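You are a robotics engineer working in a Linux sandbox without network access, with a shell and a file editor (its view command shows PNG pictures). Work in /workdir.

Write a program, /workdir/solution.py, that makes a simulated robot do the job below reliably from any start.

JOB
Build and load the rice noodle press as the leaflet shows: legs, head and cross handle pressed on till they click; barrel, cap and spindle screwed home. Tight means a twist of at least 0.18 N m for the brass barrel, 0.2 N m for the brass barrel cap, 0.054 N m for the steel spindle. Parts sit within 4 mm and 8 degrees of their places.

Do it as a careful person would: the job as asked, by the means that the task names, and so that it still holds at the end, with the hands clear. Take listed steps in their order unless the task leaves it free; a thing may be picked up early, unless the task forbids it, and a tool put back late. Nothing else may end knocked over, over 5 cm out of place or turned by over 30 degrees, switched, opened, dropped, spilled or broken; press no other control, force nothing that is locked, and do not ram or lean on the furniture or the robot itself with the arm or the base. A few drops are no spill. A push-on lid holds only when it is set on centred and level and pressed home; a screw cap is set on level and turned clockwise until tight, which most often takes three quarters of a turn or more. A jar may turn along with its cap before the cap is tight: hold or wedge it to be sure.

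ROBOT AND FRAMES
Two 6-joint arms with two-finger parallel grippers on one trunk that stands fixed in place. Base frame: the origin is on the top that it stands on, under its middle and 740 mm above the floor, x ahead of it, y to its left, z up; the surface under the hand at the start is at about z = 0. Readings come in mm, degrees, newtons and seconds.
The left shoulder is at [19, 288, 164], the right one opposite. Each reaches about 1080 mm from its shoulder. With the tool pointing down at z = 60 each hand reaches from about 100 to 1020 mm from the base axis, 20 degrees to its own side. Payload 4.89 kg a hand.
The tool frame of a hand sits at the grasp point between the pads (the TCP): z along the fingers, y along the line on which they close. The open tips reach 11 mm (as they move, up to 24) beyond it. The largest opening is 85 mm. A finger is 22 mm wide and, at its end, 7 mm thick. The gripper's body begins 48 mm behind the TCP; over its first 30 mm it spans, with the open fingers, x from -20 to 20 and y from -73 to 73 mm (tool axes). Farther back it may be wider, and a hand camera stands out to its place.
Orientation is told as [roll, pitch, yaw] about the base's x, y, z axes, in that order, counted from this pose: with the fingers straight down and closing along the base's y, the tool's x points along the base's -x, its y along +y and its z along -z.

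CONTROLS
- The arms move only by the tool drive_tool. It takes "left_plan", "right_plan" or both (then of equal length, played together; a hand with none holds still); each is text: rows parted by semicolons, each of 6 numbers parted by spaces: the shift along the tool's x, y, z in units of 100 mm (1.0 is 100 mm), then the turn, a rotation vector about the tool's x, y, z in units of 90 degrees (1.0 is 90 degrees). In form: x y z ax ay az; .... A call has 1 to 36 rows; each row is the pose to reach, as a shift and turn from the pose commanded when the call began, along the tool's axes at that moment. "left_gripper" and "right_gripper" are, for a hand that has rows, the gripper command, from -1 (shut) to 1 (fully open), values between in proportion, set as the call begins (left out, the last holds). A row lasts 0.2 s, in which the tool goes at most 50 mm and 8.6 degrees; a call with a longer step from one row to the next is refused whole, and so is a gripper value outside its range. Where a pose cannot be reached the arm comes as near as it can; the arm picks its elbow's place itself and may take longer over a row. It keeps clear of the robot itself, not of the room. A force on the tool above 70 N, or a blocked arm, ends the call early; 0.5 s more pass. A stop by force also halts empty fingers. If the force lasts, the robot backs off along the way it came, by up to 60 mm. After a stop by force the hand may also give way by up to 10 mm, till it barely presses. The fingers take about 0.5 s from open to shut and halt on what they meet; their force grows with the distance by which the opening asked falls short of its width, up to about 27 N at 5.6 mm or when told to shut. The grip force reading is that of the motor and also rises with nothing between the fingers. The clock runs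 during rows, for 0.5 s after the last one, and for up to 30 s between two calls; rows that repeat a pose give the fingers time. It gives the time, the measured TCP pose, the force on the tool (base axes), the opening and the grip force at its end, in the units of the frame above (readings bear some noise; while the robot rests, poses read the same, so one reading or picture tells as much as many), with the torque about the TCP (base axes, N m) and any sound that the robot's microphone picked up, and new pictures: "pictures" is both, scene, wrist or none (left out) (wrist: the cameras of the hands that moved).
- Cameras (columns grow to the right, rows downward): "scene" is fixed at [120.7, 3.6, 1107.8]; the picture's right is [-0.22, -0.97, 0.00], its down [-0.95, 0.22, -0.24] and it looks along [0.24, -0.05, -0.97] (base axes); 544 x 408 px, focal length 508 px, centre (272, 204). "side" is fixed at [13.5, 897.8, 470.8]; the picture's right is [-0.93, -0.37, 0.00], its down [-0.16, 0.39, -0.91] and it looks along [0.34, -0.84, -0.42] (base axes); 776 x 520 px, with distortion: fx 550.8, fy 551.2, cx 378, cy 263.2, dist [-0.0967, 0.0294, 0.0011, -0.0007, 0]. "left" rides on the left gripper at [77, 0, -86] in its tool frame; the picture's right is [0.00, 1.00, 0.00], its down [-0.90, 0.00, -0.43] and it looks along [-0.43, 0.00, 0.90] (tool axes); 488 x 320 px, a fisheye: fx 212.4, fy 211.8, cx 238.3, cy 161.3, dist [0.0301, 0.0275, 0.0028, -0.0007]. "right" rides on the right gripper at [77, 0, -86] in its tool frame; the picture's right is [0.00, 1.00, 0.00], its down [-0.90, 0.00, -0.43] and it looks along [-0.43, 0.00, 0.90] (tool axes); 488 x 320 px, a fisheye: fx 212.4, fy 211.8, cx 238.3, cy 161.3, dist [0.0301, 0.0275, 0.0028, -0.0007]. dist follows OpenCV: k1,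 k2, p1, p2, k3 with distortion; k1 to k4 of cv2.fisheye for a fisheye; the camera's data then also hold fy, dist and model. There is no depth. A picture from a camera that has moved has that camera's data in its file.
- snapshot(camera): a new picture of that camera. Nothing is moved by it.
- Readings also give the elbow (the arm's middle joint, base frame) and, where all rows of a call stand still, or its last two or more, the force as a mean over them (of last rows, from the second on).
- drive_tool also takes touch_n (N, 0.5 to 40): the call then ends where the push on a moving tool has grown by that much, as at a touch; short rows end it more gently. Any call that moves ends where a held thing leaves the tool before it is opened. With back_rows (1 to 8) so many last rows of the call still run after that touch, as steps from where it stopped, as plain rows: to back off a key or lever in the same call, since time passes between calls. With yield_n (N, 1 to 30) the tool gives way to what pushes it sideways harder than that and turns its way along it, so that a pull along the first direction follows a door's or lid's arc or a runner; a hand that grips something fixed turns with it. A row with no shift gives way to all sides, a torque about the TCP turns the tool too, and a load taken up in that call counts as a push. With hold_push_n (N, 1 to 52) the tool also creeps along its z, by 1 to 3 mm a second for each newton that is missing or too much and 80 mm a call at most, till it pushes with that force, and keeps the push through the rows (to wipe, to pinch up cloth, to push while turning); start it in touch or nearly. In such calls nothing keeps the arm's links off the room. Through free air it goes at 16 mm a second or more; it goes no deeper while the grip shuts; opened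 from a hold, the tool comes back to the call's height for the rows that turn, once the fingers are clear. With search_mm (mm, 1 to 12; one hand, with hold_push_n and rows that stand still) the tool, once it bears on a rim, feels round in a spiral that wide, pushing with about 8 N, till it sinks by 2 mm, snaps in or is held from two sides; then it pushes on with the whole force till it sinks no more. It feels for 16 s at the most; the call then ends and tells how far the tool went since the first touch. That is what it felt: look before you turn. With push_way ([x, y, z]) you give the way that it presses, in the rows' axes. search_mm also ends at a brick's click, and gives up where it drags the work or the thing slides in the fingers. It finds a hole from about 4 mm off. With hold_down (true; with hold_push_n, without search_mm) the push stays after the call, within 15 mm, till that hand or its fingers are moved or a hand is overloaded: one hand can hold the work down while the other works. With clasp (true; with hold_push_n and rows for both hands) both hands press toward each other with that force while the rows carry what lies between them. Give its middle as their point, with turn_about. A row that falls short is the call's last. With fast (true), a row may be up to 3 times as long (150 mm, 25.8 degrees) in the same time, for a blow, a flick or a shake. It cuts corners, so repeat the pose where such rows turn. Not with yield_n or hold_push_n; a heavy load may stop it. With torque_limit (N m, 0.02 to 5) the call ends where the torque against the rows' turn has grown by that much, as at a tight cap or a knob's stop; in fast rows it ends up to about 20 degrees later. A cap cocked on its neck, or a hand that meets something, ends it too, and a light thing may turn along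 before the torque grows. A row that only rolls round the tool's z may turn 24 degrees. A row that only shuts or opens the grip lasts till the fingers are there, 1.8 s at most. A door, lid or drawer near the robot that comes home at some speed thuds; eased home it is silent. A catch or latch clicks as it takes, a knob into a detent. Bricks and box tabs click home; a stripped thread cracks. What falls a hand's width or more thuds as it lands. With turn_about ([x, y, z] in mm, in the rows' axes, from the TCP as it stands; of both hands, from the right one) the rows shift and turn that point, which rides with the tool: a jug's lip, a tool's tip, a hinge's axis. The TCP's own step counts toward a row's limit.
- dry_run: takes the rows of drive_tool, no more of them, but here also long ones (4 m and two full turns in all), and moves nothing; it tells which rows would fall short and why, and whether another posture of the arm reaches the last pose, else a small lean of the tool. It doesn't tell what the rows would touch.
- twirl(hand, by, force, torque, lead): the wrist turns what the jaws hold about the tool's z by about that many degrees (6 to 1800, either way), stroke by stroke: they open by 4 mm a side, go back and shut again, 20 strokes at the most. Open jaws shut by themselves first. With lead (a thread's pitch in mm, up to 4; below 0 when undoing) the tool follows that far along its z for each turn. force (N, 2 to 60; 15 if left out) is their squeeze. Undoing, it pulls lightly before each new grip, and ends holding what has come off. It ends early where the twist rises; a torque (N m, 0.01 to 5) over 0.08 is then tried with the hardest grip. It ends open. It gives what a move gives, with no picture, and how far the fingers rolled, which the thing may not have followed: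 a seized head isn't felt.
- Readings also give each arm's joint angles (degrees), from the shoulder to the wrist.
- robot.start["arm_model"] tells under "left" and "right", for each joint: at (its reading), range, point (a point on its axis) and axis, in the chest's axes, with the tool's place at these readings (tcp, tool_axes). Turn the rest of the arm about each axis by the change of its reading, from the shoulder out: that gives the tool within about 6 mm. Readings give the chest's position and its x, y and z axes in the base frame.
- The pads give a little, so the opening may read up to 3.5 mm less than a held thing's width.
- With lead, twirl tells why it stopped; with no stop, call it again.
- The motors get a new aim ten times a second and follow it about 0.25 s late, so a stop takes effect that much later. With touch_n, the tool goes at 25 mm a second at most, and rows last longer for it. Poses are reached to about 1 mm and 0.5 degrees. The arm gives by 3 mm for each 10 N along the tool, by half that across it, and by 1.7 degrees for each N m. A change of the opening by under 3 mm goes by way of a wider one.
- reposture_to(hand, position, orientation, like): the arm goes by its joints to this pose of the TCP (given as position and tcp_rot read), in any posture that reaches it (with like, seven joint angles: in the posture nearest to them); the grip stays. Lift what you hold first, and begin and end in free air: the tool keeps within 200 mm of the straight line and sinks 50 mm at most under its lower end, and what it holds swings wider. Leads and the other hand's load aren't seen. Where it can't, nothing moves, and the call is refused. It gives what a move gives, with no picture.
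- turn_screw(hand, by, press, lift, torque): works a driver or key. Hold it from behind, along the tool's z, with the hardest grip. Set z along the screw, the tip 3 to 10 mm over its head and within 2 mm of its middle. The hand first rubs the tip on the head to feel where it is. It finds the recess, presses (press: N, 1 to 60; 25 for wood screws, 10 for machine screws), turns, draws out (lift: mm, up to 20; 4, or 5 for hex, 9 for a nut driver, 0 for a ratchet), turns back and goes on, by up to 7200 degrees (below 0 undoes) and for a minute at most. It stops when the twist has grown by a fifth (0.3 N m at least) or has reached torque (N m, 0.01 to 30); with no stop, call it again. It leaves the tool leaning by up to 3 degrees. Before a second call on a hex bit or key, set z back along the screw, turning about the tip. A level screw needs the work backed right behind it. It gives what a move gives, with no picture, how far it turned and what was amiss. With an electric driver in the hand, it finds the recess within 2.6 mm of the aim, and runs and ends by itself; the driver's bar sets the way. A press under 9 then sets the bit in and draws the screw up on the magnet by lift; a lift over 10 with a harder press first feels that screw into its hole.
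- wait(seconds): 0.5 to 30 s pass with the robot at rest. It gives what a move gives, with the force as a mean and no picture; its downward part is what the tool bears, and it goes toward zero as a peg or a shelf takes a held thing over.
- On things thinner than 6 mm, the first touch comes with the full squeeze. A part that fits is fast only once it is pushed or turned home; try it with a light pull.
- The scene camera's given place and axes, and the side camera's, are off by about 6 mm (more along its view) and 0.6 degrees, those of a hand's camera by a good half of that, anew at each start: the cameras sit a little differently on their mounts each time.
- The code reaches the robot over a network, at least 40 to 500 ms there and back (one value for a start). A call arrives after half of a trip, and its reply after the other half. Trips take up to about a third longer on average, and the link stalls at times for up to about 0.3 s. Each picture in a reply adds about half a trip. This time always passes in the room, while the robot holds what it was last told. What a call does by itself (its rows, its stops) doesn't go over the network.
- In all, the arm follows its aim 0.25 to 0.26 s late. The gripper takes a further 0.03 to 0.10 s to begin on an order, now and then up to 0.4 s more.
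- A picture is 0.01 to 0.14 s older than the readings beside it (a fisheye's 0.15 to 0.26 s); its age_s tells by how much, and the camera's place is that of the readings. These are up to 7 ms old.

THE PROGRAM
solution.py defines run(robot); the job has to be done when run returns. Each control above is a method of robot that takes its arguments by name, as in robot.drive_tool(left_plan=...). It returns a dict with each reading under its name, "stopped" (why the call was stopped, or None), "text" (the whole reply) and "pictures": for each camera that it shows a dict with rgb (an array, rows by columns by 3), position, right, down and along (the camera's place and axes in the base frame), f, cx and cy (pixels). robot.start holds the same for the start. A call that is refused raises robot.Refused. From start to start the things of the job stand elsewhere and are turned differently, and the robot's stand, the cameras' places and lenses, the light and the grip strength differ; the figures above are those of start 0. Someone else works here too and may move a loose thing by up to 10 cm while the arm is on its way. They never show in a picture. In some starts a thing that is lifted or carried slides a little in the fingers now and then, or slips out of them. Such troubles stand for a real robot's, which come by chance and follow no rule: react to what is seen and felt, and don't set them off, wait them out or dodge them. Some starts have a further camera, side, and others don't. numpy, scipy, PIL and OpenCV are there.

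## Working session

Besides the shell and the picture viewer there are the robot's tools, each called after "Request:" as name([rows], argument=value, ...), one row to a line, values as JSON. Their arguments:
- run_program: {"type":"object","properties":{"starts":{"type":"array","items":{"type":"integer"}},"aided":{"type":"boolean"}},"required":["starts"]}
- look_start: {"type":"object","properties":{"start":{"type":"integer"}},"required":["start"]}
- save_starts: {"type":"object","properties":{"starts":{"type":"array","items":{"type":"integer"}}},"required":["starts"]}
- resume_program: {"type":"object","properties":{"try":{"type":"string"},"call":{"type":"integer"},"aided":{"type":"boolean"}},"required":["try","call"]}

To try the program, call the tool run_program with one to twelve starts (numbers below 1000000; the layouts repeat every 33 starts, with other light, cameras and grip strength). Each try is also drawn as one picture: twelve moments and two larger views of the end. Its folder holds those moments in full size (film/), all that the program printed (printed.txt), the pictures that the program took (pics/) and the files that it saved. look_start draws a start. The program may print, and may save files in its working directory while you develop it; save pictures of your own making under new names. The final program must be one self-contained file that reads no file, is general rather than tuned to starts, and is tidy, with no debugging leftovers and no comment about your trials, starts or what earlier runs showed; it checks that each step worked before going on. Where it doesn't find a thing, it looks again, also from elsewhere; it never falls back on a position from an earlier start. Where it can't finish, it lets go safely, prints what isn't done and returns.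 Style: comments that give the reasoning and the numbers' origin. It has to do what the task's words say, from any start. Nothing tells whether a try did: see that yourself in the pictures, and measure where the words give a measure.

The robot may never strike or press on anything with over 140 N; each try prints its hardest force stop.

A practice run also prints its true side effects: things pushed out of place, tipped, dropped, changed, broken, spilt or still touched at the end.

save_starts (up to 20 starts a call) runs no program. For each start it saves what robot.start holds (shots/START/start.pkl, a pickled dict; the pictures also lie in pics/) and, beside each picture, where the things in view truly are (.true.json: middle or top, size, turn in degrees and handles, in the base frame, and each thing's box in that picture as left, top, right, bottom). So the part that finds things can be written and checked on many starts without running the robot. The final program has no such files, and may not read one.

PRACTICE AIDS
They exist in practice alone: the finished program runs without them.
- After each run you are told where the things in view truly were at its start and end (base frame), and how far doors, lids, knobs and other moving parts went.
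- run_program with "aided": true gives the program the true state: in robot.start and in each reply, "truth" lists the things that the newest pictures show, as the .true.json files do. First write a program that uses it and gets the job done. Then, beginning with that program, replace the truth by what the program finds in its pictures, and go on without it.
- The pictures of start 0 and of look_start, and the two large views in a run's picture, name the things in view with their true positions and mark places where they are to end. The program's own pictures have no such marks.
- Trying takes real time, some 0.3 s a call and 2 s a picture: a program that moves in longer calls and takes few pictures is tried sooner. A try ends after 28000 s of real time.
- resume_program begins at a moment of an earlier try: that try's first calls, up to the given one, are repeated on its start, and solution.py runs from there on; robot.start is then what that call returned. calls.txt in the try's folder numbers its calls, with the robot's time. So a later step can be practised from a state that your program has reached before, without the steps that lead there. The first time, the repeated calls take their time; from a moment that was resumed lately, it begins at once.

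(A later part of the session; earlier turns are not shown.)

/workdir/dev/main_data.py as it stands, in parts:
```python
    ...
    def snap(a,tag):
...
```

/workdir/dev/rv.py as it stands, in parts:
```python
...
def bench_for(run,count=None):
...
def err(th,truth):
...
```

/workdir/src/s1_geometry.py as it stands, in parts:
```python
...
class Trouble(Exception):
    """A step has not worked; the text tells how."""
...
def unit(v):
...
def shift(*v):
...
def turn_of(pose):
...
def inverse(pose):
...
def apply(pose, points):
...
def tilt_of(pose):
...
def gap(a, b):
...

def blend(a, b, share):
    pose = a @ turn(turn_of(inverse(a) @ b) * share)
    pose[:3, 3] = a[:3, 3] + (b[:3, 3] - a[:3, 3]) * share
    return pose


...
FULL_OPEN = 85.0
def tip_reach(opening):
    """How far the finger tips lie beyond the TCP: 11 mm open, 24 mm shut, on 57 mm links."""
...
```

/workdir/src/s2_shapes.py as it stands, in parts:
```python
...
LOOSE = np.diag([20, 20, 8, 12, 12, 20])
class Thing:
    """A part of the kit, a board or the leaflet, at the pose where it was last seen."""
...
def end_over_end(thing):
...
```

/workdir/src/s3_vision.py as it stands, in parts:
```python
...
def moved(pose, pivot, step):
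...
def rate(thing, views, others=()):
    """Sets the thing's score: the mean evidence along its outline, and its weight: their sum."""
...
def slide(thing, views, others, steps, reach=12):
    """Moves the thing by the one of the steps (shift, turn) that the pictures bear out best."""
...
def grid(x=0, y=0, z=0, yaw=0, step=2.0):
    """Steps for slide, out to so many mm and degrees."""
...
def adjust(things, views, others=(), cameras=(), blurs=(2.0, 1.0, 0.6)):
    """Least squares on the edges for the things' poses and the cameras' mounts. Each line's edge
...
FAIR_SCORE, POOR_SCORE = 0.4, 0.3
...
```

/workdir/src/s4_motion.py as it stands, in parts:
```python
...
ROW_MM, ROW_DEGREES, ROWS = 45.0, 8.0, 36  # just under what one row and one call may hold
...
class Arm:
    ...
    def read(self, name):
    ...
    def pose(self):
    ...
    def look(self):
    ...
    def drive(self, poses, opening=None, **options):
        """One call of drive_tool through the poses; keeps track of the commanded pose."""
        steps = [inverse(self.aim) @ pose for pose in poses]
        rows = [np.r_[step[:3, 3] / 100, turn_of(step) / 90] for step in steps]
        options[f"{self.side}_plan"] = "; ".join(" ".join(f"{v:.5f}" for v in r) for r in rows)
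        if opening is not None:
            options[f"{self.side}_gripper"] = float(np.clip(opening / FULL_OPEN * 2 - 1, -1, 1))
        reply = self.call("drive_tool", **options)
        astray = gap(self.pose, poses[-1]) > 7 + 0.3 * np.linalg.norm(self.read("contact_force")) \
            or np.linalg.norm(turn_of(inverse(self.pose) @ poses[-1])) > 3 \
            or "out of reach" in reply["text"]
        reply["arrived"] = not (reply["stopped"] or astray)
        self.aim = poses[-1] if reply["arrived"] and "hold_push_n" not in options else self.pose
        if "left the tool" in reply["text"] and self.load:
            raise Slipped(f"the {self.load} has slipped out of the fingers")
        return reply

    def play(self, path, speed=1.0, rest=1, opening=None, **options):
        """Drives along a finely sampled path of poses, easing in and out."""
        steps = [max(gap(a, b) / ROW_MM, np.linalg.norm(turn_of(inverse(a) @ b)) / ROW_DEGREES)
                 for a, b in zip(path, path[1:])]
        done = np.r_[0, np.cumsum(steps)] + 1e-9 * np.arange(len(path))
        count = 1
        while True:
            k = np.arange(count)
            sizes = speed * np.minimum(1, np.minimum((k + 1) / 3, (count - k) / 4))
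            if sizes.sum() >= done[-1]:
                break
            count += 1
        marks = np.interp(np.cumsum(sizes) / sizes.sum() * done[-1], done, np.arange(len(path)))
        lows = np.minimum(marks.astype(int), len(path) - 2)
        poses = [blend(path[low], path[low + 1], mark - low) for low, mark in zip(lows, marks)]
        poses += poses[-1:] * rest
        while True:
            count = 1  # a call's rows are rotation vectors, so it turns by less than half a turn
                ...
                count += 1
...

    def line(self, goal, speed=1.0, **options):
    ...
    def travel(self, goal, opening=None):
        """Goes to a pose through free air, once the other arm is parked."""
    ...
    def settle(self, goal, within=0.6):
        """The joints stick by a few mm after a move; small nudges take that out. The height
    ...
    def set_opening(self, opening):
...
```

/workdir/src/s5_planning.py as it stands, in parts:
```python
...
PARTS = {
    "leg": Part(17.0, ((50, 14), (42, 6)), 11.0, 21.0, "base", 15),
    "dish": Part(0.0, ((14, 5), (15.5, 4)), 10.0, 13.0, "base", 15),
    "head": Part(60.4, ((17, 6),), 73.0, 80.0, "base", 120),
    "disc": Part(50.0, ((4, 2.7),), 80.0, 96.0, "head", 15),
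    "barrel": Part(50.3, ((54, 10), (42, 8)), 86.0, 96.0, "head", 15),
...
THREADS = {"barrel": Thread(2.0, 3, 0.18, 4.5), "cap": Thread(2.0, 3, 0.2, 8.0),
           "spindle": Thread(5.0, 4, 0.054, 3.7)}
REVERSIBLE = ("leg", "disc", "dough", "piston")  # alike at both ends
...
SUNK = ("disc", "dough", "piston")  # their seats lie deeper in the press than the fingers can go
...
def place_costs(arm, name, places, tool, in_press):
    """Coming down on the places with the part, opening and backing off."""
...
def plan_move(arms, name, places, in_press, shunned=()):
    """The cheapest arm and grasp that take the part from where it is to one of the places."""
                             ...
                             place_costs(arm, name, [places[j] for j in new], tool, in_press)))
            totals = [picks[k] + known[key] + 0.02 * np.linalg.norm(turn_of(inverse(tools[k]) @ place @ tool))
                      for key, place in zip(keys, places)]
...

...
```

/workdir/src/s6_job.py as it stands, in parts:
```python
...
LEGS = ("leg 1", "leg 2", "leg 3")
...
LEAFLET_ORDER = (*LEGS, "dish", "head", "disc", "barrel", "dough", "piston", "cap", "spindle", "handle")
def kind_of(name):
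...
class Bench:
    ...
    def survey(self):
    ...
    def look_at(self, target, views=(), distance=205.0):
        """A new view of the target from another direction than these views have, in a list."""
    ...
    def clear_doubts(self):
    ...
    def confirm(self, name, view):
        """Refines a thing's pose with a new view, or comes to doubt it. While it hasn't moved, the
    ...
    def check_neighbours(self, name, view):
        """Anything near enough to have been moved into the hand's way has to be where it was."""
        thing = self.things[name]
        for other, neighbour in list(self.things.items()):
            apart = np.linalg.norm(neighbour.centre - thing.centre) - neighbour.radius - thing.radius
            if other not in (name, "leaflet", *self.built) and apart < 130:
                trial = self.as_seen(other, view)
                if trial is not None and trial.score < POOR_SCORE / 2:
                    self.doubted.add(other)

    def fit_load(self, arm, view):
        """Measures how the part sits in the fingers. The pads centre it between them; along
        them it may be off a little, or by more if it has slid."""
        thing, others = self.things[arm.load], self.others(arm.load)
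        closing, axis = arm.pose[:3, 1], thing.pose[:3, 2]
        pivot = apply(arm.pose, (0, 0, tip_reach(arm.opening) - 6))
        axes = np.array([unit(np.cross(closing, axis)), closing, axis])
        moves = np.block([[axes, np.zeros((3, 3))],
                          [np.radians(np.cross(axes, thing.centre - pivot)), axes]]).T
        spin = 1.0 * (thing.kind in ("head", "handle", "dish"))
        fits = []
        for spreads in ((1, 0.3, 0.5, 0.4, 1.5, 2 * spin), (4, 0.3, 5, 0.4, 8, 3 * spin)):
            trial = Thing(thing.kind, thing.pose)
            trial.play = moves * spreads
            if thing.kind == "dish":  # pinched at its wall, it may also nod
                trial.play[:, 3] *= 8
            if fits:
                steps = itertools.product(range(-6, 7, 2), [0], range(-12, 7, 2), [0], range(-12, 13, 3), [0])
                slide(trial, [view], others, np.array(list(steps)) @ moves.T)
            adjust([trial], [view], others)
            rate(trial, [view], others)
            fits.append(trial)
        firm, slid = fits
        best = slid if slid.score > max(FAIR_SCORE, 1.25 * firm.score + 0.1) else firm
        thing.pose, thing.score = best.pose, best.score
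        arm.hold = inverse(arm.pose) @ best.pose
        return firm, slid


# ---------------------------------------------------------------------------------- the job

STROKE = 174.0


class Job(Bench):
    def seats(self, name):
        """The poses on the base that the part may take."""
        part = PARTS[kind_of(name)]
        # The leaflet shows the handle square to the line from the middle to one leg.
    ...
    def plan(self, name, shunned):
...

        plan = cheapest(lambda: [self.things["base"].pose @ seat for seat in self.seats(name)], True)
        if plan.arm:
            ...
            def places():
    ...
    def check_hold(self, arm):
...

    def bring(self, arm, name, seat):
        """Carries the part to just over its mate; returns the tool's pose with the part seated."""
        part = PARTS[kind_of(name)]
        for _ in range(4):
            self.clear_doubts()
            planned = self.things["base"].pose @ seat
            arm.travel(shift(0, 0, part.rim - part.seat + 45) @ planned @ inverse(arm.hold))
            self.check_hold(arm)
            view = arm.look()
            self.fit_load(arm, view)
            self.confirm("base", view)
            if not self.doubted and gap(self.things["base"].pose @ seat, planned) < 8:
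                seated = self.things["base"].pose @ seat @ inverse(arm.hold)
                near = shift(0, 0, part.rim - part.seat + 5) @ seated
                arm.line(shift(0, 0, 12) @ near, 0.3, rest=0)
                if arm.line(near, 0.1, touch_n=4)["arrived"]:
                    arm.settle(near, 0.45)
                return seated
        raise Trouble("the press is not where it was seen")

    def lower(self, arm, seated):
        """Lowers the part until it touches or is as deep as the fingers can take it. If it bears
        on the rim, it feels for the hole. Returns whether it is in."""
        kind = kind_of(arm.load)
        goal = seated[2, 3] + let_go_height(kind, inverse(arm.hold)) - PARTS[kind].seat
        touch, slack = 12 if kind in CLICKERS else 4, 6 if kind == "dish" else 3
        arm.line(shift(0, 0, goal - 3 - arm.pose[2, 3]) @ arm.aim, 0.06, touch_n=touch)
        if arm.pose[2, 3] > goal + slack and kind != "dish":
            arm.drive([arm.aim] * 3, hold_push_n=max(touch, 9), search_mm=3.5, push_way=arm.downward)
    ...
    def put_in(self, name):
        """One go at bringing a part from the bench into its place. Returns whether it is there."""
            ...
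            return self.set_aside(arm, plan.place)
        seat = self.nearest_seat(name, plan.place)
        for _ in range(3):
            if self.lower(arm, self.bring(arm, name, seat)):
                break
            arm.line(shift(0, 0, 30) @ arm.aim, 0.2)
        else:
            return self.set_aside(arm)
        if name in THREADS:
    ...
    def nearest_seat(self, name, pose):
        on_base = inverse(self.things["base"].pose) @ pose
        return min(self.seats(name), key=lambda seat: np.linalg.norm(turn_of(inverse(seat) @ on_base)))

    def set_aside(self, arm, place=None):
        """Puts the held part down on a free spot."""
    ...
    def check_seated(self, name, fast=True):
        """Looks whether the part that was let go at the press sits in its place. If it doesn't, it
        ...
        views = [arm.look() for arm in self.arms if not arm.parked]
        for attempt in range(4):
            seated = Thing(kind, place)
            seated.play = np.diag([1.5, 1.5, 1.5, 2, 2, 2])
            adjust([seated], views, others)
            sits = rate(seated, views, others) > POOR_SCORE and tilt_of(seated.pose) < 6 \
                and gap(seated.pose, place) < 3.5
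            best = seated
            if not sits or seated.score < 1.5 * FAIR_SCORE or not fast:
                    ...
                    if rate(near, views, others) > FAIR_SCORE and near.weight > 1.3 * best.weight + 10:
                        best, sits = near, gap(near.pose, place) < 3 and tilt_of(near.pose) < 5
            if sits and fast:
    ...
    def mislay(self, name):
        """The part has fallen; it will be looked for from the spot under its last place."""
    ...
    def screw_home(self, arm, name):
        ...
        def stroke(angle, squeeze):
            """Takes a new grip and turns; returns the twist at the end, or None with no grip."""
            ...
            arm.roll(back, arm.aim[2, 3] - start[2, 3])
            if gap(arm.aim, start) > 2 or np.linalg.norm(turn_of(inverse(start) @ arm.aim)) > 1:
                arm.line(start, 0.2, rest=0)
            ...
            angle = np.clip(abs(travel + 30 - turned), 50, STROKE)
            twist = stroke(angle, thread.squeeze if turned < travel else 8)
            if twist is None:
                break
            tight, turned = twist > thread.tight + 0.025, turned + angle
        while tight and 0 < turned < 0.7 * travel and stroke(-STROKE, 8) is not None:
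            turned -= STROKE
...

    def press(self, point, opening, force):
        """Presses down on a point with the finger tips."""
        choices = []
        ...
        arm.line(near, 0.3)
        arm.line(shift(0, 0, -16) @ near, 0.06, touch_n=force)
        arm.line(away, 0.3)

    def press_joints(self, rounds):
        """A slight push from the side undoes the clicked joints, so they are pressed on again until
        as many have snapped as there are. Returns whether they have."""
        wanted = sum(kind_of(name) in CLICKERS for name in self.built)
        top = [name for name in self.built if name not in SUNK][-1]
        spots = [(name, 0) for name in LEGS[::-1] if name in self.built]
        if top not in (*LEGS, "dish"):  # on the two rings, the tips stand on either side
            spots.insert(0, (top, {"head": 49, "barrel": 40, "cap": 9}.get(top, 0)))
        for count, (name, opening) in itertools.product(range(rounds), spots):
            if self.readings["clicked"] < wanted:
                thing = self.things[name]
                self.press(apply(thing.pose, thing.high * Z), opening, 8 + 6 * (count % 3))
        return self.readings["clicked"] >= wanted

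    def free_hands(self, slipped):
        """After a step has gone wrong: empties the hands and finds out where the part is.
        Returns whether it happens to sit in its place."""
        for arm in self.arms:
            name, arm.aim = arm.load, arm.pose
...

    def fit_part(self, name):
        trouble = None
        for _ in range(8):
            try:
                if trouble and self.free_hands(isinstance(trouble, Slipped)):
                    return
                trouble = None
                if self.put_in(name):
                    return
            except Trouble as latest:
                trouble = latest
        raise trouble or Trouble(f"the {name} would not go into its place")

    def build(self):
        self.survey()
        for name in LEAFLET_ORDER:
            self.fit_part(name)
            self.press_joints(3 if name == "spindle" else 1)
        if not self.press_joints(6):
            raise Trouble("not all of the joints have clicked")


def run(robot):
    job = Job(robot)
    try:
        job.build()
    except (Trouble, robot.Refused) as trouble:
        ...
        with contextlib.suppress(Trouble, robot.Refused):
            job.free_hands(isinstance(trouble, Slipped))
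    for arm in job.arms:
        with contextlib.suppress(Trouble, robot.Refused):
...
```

```bash
cd /workdir && python3 - <<'E'
p='/workdir/src/s6_job.py'; s=open(p).read()
a=s.index('    def fit_load(self, arm, view):'); b=s.index('# ---------------------------------------------------------------------------------- the job')
s=s[:a]+'''    def fit_load(self, arm, view):
        """Measures how the part sits in the fingers, and returns whether the view shows that. The
        pads centre it between them; along them it is off a little, unless it has slid or swung."""
        thing, others = self.things[arm.load], self.others(arm.load)
        closing, axis = arm.pose[:3, 1], thing.pose[:3, 2]
        pivot = apply(arm.pose, (0, 0, tip_reach(arm.opening) - 6))
        axes = np.array([unit(np.cross(closing, axis)), closing, axis])
        moves = np.block([[axes, np.zeros((3, 3))],
                          [np.radians(np.cross(axes, thing.centre - pivot)), axes]]).T
        steps = np.array(list(itertools.product(range(-6, 7, 2), [0], range(-8, 7, 2), [0],
                                                range(-9, 10, 3), [0]))) @ moves.T
        spin = 1.0 * (thing.kind in ("head", "handle", "dish"))
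        nod = 3 if thing.kind == "dish" else 0.4  # only pinched at its wall

        def fitted(trial, spreads):
            trial.play = moves * spreads
            adjust([trial], [view], others)
            rate(trial, [view], others)
            return trial

        best = firm = fitted(Thing(thing.kind, thing.pose), (1, 0.3, 0.5, nod, 1.5, 2 * spin))
        for sinks, swings in (((0,), (0,)), ((0, 12, 24, 36), range(-45, 46, 15))):
            trials = [Thing(thing.kind, moved(thing.pose, pivot, np.r_[-sink * axis, swing * closing]))
                      for sink in sinks if sink < 0.6 * thing.high[2] for swing in swings]
            for trial in sorted(trials, key=lambda trial: -slide(trial, [view], others, steps))[:3]:
                fitted(trial, (4, 0.3, 5, nod, 8, 3 * spin))
                if trial.score > max(FAIR_SCORE, 1.25 * firm.score + 0.1) and trial.weight > best.weight:
                    best = trial
            if best.score > POOR_SCORE:
                break
        thing.pose, thing.score = best.pose, best.score
        arm.hold = inverse(arm.pose) @ best.pose
        return best.score > POOR_SCORE


'''+s[b:]
s=s.replace('''class Job(Bench):
    def seats''','''class Job(Bench):
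    goes = 0  # how many goes at the present part have failed

    def seats''')
a=s.index("        thing = self.things[name]\n        ends = [thing.pose]"); b=s.index("        plan = cheapest(lambda: [self")
s=s[:a]+'''        thing = self.things[name]
        ends = [thing.pose]
        if thing.kind in REVERSIBLE:
            ends = [end for end in (thing.pose, end_over_end(thing)) if end[2, 2] > -0.5]

        def cheapest(places, in_press):
            for thing.pose in ends:
                plan = plan_move(self.arms, name, places(), in_press, shunned)
                if plan.arm:
                    break
            return plan

'''+s[b:]
a=s.index('    def bring(self, arm, name, seat):'); b=s.index('    def lower(self, arm, seated):')
s=s[:a]+'''    def bring(self, arm, name, seat):
        """Carries the part to just over its mate; returns the tool's pose with the part seated."""
        part = PARTS[kind_of(name)]
        for _ in range(4):
            planned = self.things["base"].pose @ seat @ inverse(arm.hold)
            arm.travel(shift(0, 0, part.rim - part.seat + 45) @ planned)
            self.check_hold(arm)
            view = arm.look()
            if not self.fit_load(arm, view) and self.goes < 2:
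                raise Trouble(f"the {name} is not in the fingers as it was taken")
            self.confirm("base", view)
            self.clear_doubts()
            base = self.things["base"].pose
            seated = base @ seat @ inverse(arm.hold)
            if gap(seated, planned) < 8 and turn_between(seated, planned) < 8:
                near = shift(0, 0, part.rim - part.seat + 5) @ seated
                arm.line(shift(0, 0, 12) @ near, 0.3, rest=0)
                if arm.line(near, 0.1, touch_n=4)["arrived"]:
                    arm.settle(near, 0.45)
                return seated
            seats = self.seats(name)
            costs = place_costs(arm, name, [base @ other for other in seats], inverse(arm.hold), True)
            if np.isinf(costs).all():
                raise Trouble(f"the {name} can't be put in as it is held")
            seat = seats[np.argmin(costs + [0.2 * turn_between(seat, other) for other in seats])]
        raise Trouble("the press is not where it was seen")

'''+s[b:]
s=s.replace("key=lambda seat: np.linalg.norm(turn_of(inverse(seat) @ on_base)))","key=lambda seat: turn_between(seat, on_base))")
s=s.replace('''        seat = self.nearest_seat(name, plan.place)
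        for _ in range(3):
            if self.lower(arm, self.bring(arm, name, seat)):
                break
            arm.line(shift(0, 0, 30) @ arm.aim, 0.2)
''','''        seat = self.nearest_seat(name, plan.place)
        for _ in range(3):
            if self.lower(arm, self.bring(arm, name, seat)):
                break
            seat = self.nearest_seat(name, self.things[name].pose)
            arm.line(shift(0, 0, 30) @ arm.aim, 0.2)
''')
s=s.replace('''        for attempt in range(4):
            seated = Thing(kind, place)
            seated.play = np.diag([1.5, 1.5, 1.5, 2, 2, 2])
            adjust([seated], views, others)
            sits = rate(seated, views, others) > POOR_SCORE and tilt_of(seated.pose) < 6 \\
                and gap(seated.pose, place) < 3.5
''','''        within = 3.5
        if kind == "dish":  # nothing centres it, so it is measured finely, from two sides
            views, within = views + self.look_at(place[:3, 3], views), min(3.5, 2.6 + 0.3 * self.goes)
        for attempt in range(4):
            seated = Thing(kind, place)
            seated.play = np.diag([2, 2, 2, 2, 2, 4])
            slide(seated, views, others, grid(yaw=20 * (kind == "handle")))
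            adjust([seated], views, others)
            sits = rate(seated, views, others) > POOR_SCORE and tilt_of(seated.pose) < 6 \\
                and gap(seated.pose, place) < within
''')
s=s.replace("best, sits = near, gap(near.pose, place) < 3 and tilt_of(near.pose) < 5","best, sits = near, gap(near.pose, place) < within and tilt_of(near.pose) < 6")
s=s.replace('''            twist = stroke(angle, thread.squeeze if turned < travel else 8)
            if twist is None:
                break
            tight, turned = twist > thread.tight + 0.025, turned + angle
''','''            # The twist sags by a fifth before it is read. Short of a wide margin, the last strokes
            # are made with the whole squeeze.
            squeeze, margin = (thread.squeeze, 0.06) if turned < travel else (8, 0.015)
            twist = stroke(angle, squeeze)
            if twist is None:
                break
            tight, turned = twist > thread.tight + margin, turned + angle
''')
s=s.replace("or np.linalg.norm(turn_of(inverse(start) @ arm.aim)) > 1:","or turn_between(start, arm.aim) > 1:")
s=s.replace('''    def press(self, point, opening, force):
        """Presses down on a point with the finger tips."""''','''    def press(self, point, opening, force, speed=0.025):
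        """Presses down on a point with the finger tips; slowly, as the stop takes 0.25 s."""''')
s=s.replace("arm.line(shift(0, 0, -16) @ near, 0.06, touch_n=force)","arm.line(shift(0, 0, -16) @ near, speed, touch_n=force)")
a=s.index('    def press_joints(self, rounds):'); b=s.index('    def free_hands(self, slipped):')
s=s[:a]+'''    def press_joints(self, rounds):
        """A slight push from the side undoes the clicked joints, even one that comes with pressing.
        So the top and the legs are pressed in turn until a whole round has left no pop without its
        snap. Returns whether one has."""
        top = [name for name in self.built if name not in SUNK][-1]
        spots = [(name, 0) for name in LEGS[::-1] if name in self.built]
        if top not in (*LEGS, "dish"):  # on the two rings, the tips stand on either side
            spots.insert(0, (top, {"head": 49, "barrel": 40, "cap": 9}.get(top, 0)))
        quiet = 0
        for name, opening in spots * rounds:
            self.readings["popped"] = 0
            self.press(apply(self.things[name].pose, self.things[name].high * Z), opening, 7)
            quiet = 0 if self.readings["popped"] else quiet + 1
            if quiet == len(spots):
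                return True
        return False

'''+s[b:]
a=s.index('    def fit_part(self, name):'); b=s.index('def run(robot):')
s=s[:a]+'''    def fit_part(self, name):
        trouble = None
        for self.goes in range(8):
            try:
                if trouble and self.free_hands(name, isinstance(trouble, Slipped)):
                    return
                trouble = None
                if self.put_in(name):
                    return
            except Lost:
                raise
            except Trouble as latest:
                trouble = latest
        raise trouble or Trouble(f"the {name} would not go into its place")

    def build(self):
        self.survey()
        for name in LEAFLET_ORDER:
            self.fit_part(name)
            if name != "handle" and (name in THREADS or self.readings["popped"]):
                self.press_joints(2)
        if not self.press_joints(10):
            raise Trouble("a clicked joint keeps coming loose")


'''+s[b:]
a=s.index('    def free_hands(self, slipped):'); b=s.index('    def fit_part(self, name):')
s=s[:a]+'''    def free_hands(self, name, slipped):
        """After a go at a part has gone wrong: empties the hands and finds out where the part is.
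        Returns whether it happens to sit in its place."""
        for arm in self.arms:
            arm.aim = arm.pose
        arm = next((arm for arm in self.arms if arm.load), None)
        if arm is None:
            self.doubted.add(name)
            return False
        arm.load = None if slipped else name
        arm.line(shift(0, 0, 30) @ arm.aim, 0.3)
        if not slipped:
            return self.set_aside(arm)
        if np.hypot(*(self.things[name].centre - self.things["base"].centre)[:2]) < 90:
            arm.set_opening(FULL_OPEN)
            return self.check_seated(name, name not in THREADS)
        self.mislay(name)
        return False

'''+s[b:]
s=s.replace('''            job.free_hands(isinstance(trouble, Slipped))
''','''            if any(arm.load for arm in job.arms):
                job.free_hands(missing[0], isinstance(trouble, Slipped))
''')
open(p,'w').write(s)

p='/workdir/src/s1_geometry.py'; s=open(p).read()
s=s.replace('''def blend(a, b, share):''','''def turn_between(a, b):
    return np.linalg.norm(turn_of(inverse(a) @ b))


def blend(a, b, share):''')
open(p,'w').write(s)
p='/workdir/src/s4_motion.py'; s=open(p).read()
s=s.replace("np.linalg.norm(turn_of(inverse(self.pose) @ poses[-1])) > 3","turn_between(self.pose, poses[-1]) > 3")
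s=s.replace("np.linalg.norm(turn_of(inverse(a) @ b)) / ROW_DEGREES","turn_between(a, b) / ROW_DEGREES")
s=s.replace('''            while count < min(ROWS, len(poses)) and \\
                    np.linalg.norm(turn_of(inverse(self.aim) @ poses[count])) < 170:''','''            while count < min(ROWS, len(poses)) and turn_between(self.aim, poses[count]) < 170:''')
open(p,'w').write(s)
p='/workdir/src/s5_planning.py'; s=open(p).read()
s=s.replace("0.02 * np.linalg.norm(turn_of(inverse(tools[k]) @ place @ tool))","0.02 * turn_between(tools[k], place @ tool)")
open(p,'w').write(s)
E
cat > dev/survey_test.py <<'E'
exec(open('/workdir/dev/rv.py').read())
runs=sys.argv[1:]
for run in runs:
    b,views,R=bench_for(run); t0=time.process_time(); b.survey(); out=[]
    for n,t in b.things.items():
        e=err(t,b.truth)
        if n!='leaflet' and (np.linalg.norm(e[:2])>2 or t.score<.5 or t.play is LOOSE): out.append(f'{n} {e.round(1)} s{t.score:.2f} t{tilt_of(t.pose):.0f}')
    print(run,'%.0fs'%(time.process_time()-t0),'doubted',b.doubted,'; '.join(out),flush=True)
E
(python3 dev/survey_test.py 029_start{0,1,2,3,8,11,14} > /tmp/s1.txt 2>&1 &) ; python3 dev/survey_test.py 029_start{20,22,24,28,30} 028_start27 > /tmp/s2.txt 2>&1; sleep 45; cat /tmp/s1.txt /tmp/s2.txt
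```

```text
029_start0 57s doubted set() 
029_start1 59s doubted set() head [ 0.6 -1.  -0.5] s0.51 t8; piston [ 0.2 -1.3 -2.1] s1.19 t32
029_start2 71s doubted set() dish [ 0.3 -0.6  0.7] s1.00 t21
029_start3 60s doubted set() piston [1.6 0.7 0.9] s0.97 t36
029_start8 69s doubted set() barrel [-1.  -0.7 -1.5] s0.93 t89
029_start11 66s doubted set() head [ 0.3  0.1 -3.8] s0.57 t8; dish [ 0.8 -0.9  0.2] s1.00 t11; dough [ 1.3 -0.8  1.2] s1.10 t88
029_start20 59s doubted set() spindle [-0.8 -1.5  0.5] s0.96 t82
029_start22 70s doubted set() head [ 0.1 -0.3  1.1] s0.71 t8; cap [ 0.2  0.2 -2.9] s0.77 t15; piston [ 0.3 -1.  -2.7] s1.25 t34
029_start24 63s doubted set() head [ 0.8  0.2 -4.1] s0.53 t9; barrel [-0.5 -0.5  0.9] s1.39 t87
029_start28 62s doubted set() dough [-0.3  0.1 -0.8] s1.41 t17
029_start30 64s doubted set() barrel [-0.1 -0.4  0.8] s0.90 t16; piston [-0.1 -1.1 -1.2] s1.36 t19
028_start27 63s doubted set() head [-1.   0.   0.1] s0.55 t8
```

```bash
cd /workdir && ls && wc -l src/*.py dev/*.py && cat dev/build.sh && cat dev/main_dev.py
```

```text
dev
pics
runs
shots
solution.py
src
start0
truth.py
   217 src/s1_geometry.py
   221 src/s2_shapes.py
   416 src/s3_vision.py
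   327 src/s4_motion.py
   151 src/s5_planning.py
   633 src/s6_job.py
    30 dev/base0.py
    40 dev/cam.py
    47 dev/colors.py
    18 dev/crops.py
    32 dev/dims.py
    59 dev/ds.py
    54 dev/kin.py
    14 dev/lint.py
    38 dev/main_data.py
    71 dev/main_dev.py
    19 dev/main_dry.py
    34 dev/main_mech1.py
     9 dev/main_mech2.py
    23 dev/main_mech3.py
    15 dev/mont.py
    33 dev/plan_test.py
    97 dev/pre.py
    28 dev/rv.py
    13 dev/snd.py
     8 dev/survey_test.py
  2647 total
#!/bin/bash
# usage: build.sh main.py [modules...]
cd /workdir; m=$1; shift
if [ $# -eq 0 ]; then cat src/s*.py > solution.py; else for k in "$@"; do cat src/s$k*.py; done > solution.py; fi
[ -n "$m" ] && [ "$m" != "-" ] && cat $m >> solution.py
python3 -c "import ast;ast.parse(open('/workdir/solution.py').read())" && wc -l solution.py; date


# ---- dev wrapper: logging only
import time as _time, pickle as _pickle, traceback as _tb
np.set_printoptions(precision=1,suppress=True,linewidth=170,legacy='1.25')
_SKIP=('clock','left_','right_','chest','left joints','right joints','taken','stops so far')
_NAME={'noodle press base':'base','noodle dish':'dish','pierced brass disc':'disc','rice dough roll':'dough','wooden piston':'piston','steel leg':'leg','three-armed press head':'head','brass barrel':'barrel','brass barrel cap':'cap','steel spindle':'spindle','cross handle':'handle','noodle press leaflet':'leaflet','press barrel board':'right board','press frame board':'left board'}
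_G={'truth':[],'views':[],'n':0,'clock':0}
def _log(*a):
    with open('log.txt','a') as f: f.write(' '.join(str(x) for x in a)+'\n')
def _note(*a):
    t=f'[{_G["n"]}|{_G["clock"]:.0f}] '+' '.join(str(x) for x in a); _log('*',t)
    with open('notes.txt','a') as f: f.write(t+'\n')
class _Logged:
    def __init__(s,robot): s.r=robot; s.start=robot.start; s.Refused=robot.Refused
    def __getattr__(s,name):
        def f(**a):
            _G['n']+=1
            short={k:(f'{v.count(";")+1}r[{" ".join("%.3g"%float(x) for x in v.split(";")[-1].split())}]' if k.endswith('_plan') else v) for k,v in a.items()}
            t0=_time.time()
            try: r=getattr(s.r,name)(**a)
            except Exception as e: _note('REFUSED',name,short,e); raise
            _G['clock']=r.get('clock') or _G['clock']
            if name=='snapshot': _G['truth']=r.get('truth') or []
            extra=[l[:150] for l in r.get('text','').split('\n') if not l.startswith(_SKIP)]
            x=[x for x in SIDES if x+'_plan' in a]
            _log(f'#{_G["n"]} t={r.get("clock")} r{_time.time()-t0:.1f}',name[:5],' '.join(f'{k}={v}' for k,v in short.items()),*[f'| {r[x+"_position"]} {r[x+"_tcp_rot"]} F{r[x+"_contact_force"]} T{r[x+"_torque"][2]} w{r[x+"_grip_width"]} f{r[x+"_finger_force"]}' for x in x],extra or '')
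            bad=[l for l in extra if any(w in l for w in('leant','blocked','out of reach','left the tool','thud','crack','above'))]
            if bad: _note('!!',bad)
            return r
        return f
def _err(th):
    c=[t for t in _G['truth'] if _NAME.get(t['name'])==th.kind]
    if not c: return ''
    def cen(t): return np.array(t['centre'])-(18*heading(t['yaw']+90) if th.kind=='head' else 0)
    t=min(c,key=lambda t:np.linalg.norm(cen(t)-th.centre)); return f'err{th.centre-cen(t)} tilt {tilt_of(th.pose):.0f}/{t["tilt"]}'
def _wrap(cls,name,after=None,before=None):
    old=getattr(cls,name)
    def new(s,*a,**k):
        b=before(s,*a,**k) if before else None
        r=old(s,*a,**k)
        if after: after(s,r,b,*a,**k)
        return r
    setattr(cls,name,new)
def _look(s,v,b):
    v.n=_G['n']; rec=dict(n=_G['n'],side=s.side,pic=dict(v.picture),tool=s.pose,opening=s.opening,depth=v.robot_depth.astype(np.float16),error=s.camera.error,table=s.camera.table,truth=_G['truth'],things={n:(t.kind,t.pose) for n,t in s.room.things.items()},load=s.load,hold=s.hold)
    with open('views.pkl','ab') as f: _pickle.dump(rec,f)
_wrap(Arm,'look',_look)
_wrap(Bench,'survey',lambda s,r,b:_note('survey',s.room.right_edge,s.room.left_edge,'doubted',s.doubted,[np.r_[a.camera.error[:3,3],turn_of(a.camera.error)] for a in s.arms],'; '.join(f'{n} {t.centre.round()} {t.score:.2f}'+(f' t{tilt_of(t.pose):.0f}' if t.play is LOOSE else '') for n,t in s.things.items())))
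_wrap(Bench,'search',lambda s,r,b,n:_note('found',n,s.things[n].centre,'%.2f'%s.things[n].score,'tilt %.0f'%tilt_of(s.things[n].pose),_err(s.things[n])),lambda s,n:_note('SEARCH',n))
_wrap(Bench,'inspect',lambda s,r,b,n:_note('inspect',n,'%.2f'%s.things[n].score,'tilt %.0f'%tilt_of(s.things[n].pose),_err(s.things[n])))
_wrap(Bench,'as_seen',lambda s,r,b,n,v:r is not None and (_note if r.score<.35 else _log)('  as_seen',n,'%.2f'%r.score,'moved %.1f'%gap(r.pose,s.things[n].pose),_err(s.things[n])))
_wrap(Bench,'confirm',lambda s,r,b,n,v:_note('confirm',n,'%.2f'%s.things[n].score,'moved %.1f'%gap(b,s.things[n].pose),_err(s.things[n])),lambda s,n,v:s.things[n].pose)
_wrap(Job,'plan',lambda s,r,b,n,sh:_note('PLAN',n,r[0].arm.side,tuple(r[0].grasp),'%.0f'%r[0].cost,'' if r[1] else 'STAGE'))
_wrap(Job,'grip',lambda s,r,b,a,t,w:r or _note('GRIP FAILED',a.opening,(inverse(t)@a.pose)[:3,3]))
_wrap(Bench,'fit_load',lambda s,r,b,a,v:_note('load','%.2f/%.2f'%(r[0].score,r[1].score),'SLID' if r[1].pose is s.things[a.load].pose else '','d',(a.hold-b)[:3,3],turn_of(a.hold@inverse(b)),_err(s.things[a.load])),lambda s,a,v:a.hold)
_wrap(Job,'lower',lambda s,r,b,a,se:_note('lower',r,f'calls {_G["n"]-b} xyz',(a.pose-se)[:3,3],'clicked',s.readings['clicked']),lambda *a:_G['n'])
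_wrap(Job,'check_seated',lambda s,r,b,n,f=True:_note('seated' if r else 'NOT SEATED',n,_err(s.things[n]),'calls',_G['n']-b,'clicked',s.readings['clicked']),lambda *a:_G['n'])
_wrap(Job,'press',lambda s,r,b,p,o,f:_note('press',p.round(),f,b,'->',s.readings['clicked']),lambda s,*a:s.readings['clicked'])
_wrap(Job,'free_hands',None,lambda s,sl:_note('SLIP' if sl else 'TROUBLE',[(a.load,a.pose[:3,3]) for a in s.arms if a.load]))
_wrap(Job,'screw_home',lambda s,r,b,a,n:_note('screwed' if r else 'NOT TIGHT',n,'twists',_G.pop('tw',[]),'clicked',s.readings['clicked']))
_wrap(Arm,'twist',lambda s,r,b,w:_G.setdefault('tw',[]).append(round(float(r),2)))
_wrap(Job,'set_aside',None,lambda s,a,p=None:_note('ASIDE',a.load))
_oldinit=Trouble.__init__
Trouble.__init__=lambda s,t:(_oldinit(s,t),_note('RAISE',t))[0]
_run=run
def run(robot):
    t0=_time.time()
    try: _run(_Logged(robot))
    except Exception: _note('CRASH',_tb.format_exc()[-1500:]); print('CRASH')
    import resource,os; _note('END real %.0f cpu %.0f rss %d'%(_time.time()-t0,_time.process_time(),resource.getrusage(0).ru_maxrss/1024),os.uname()[1])
```

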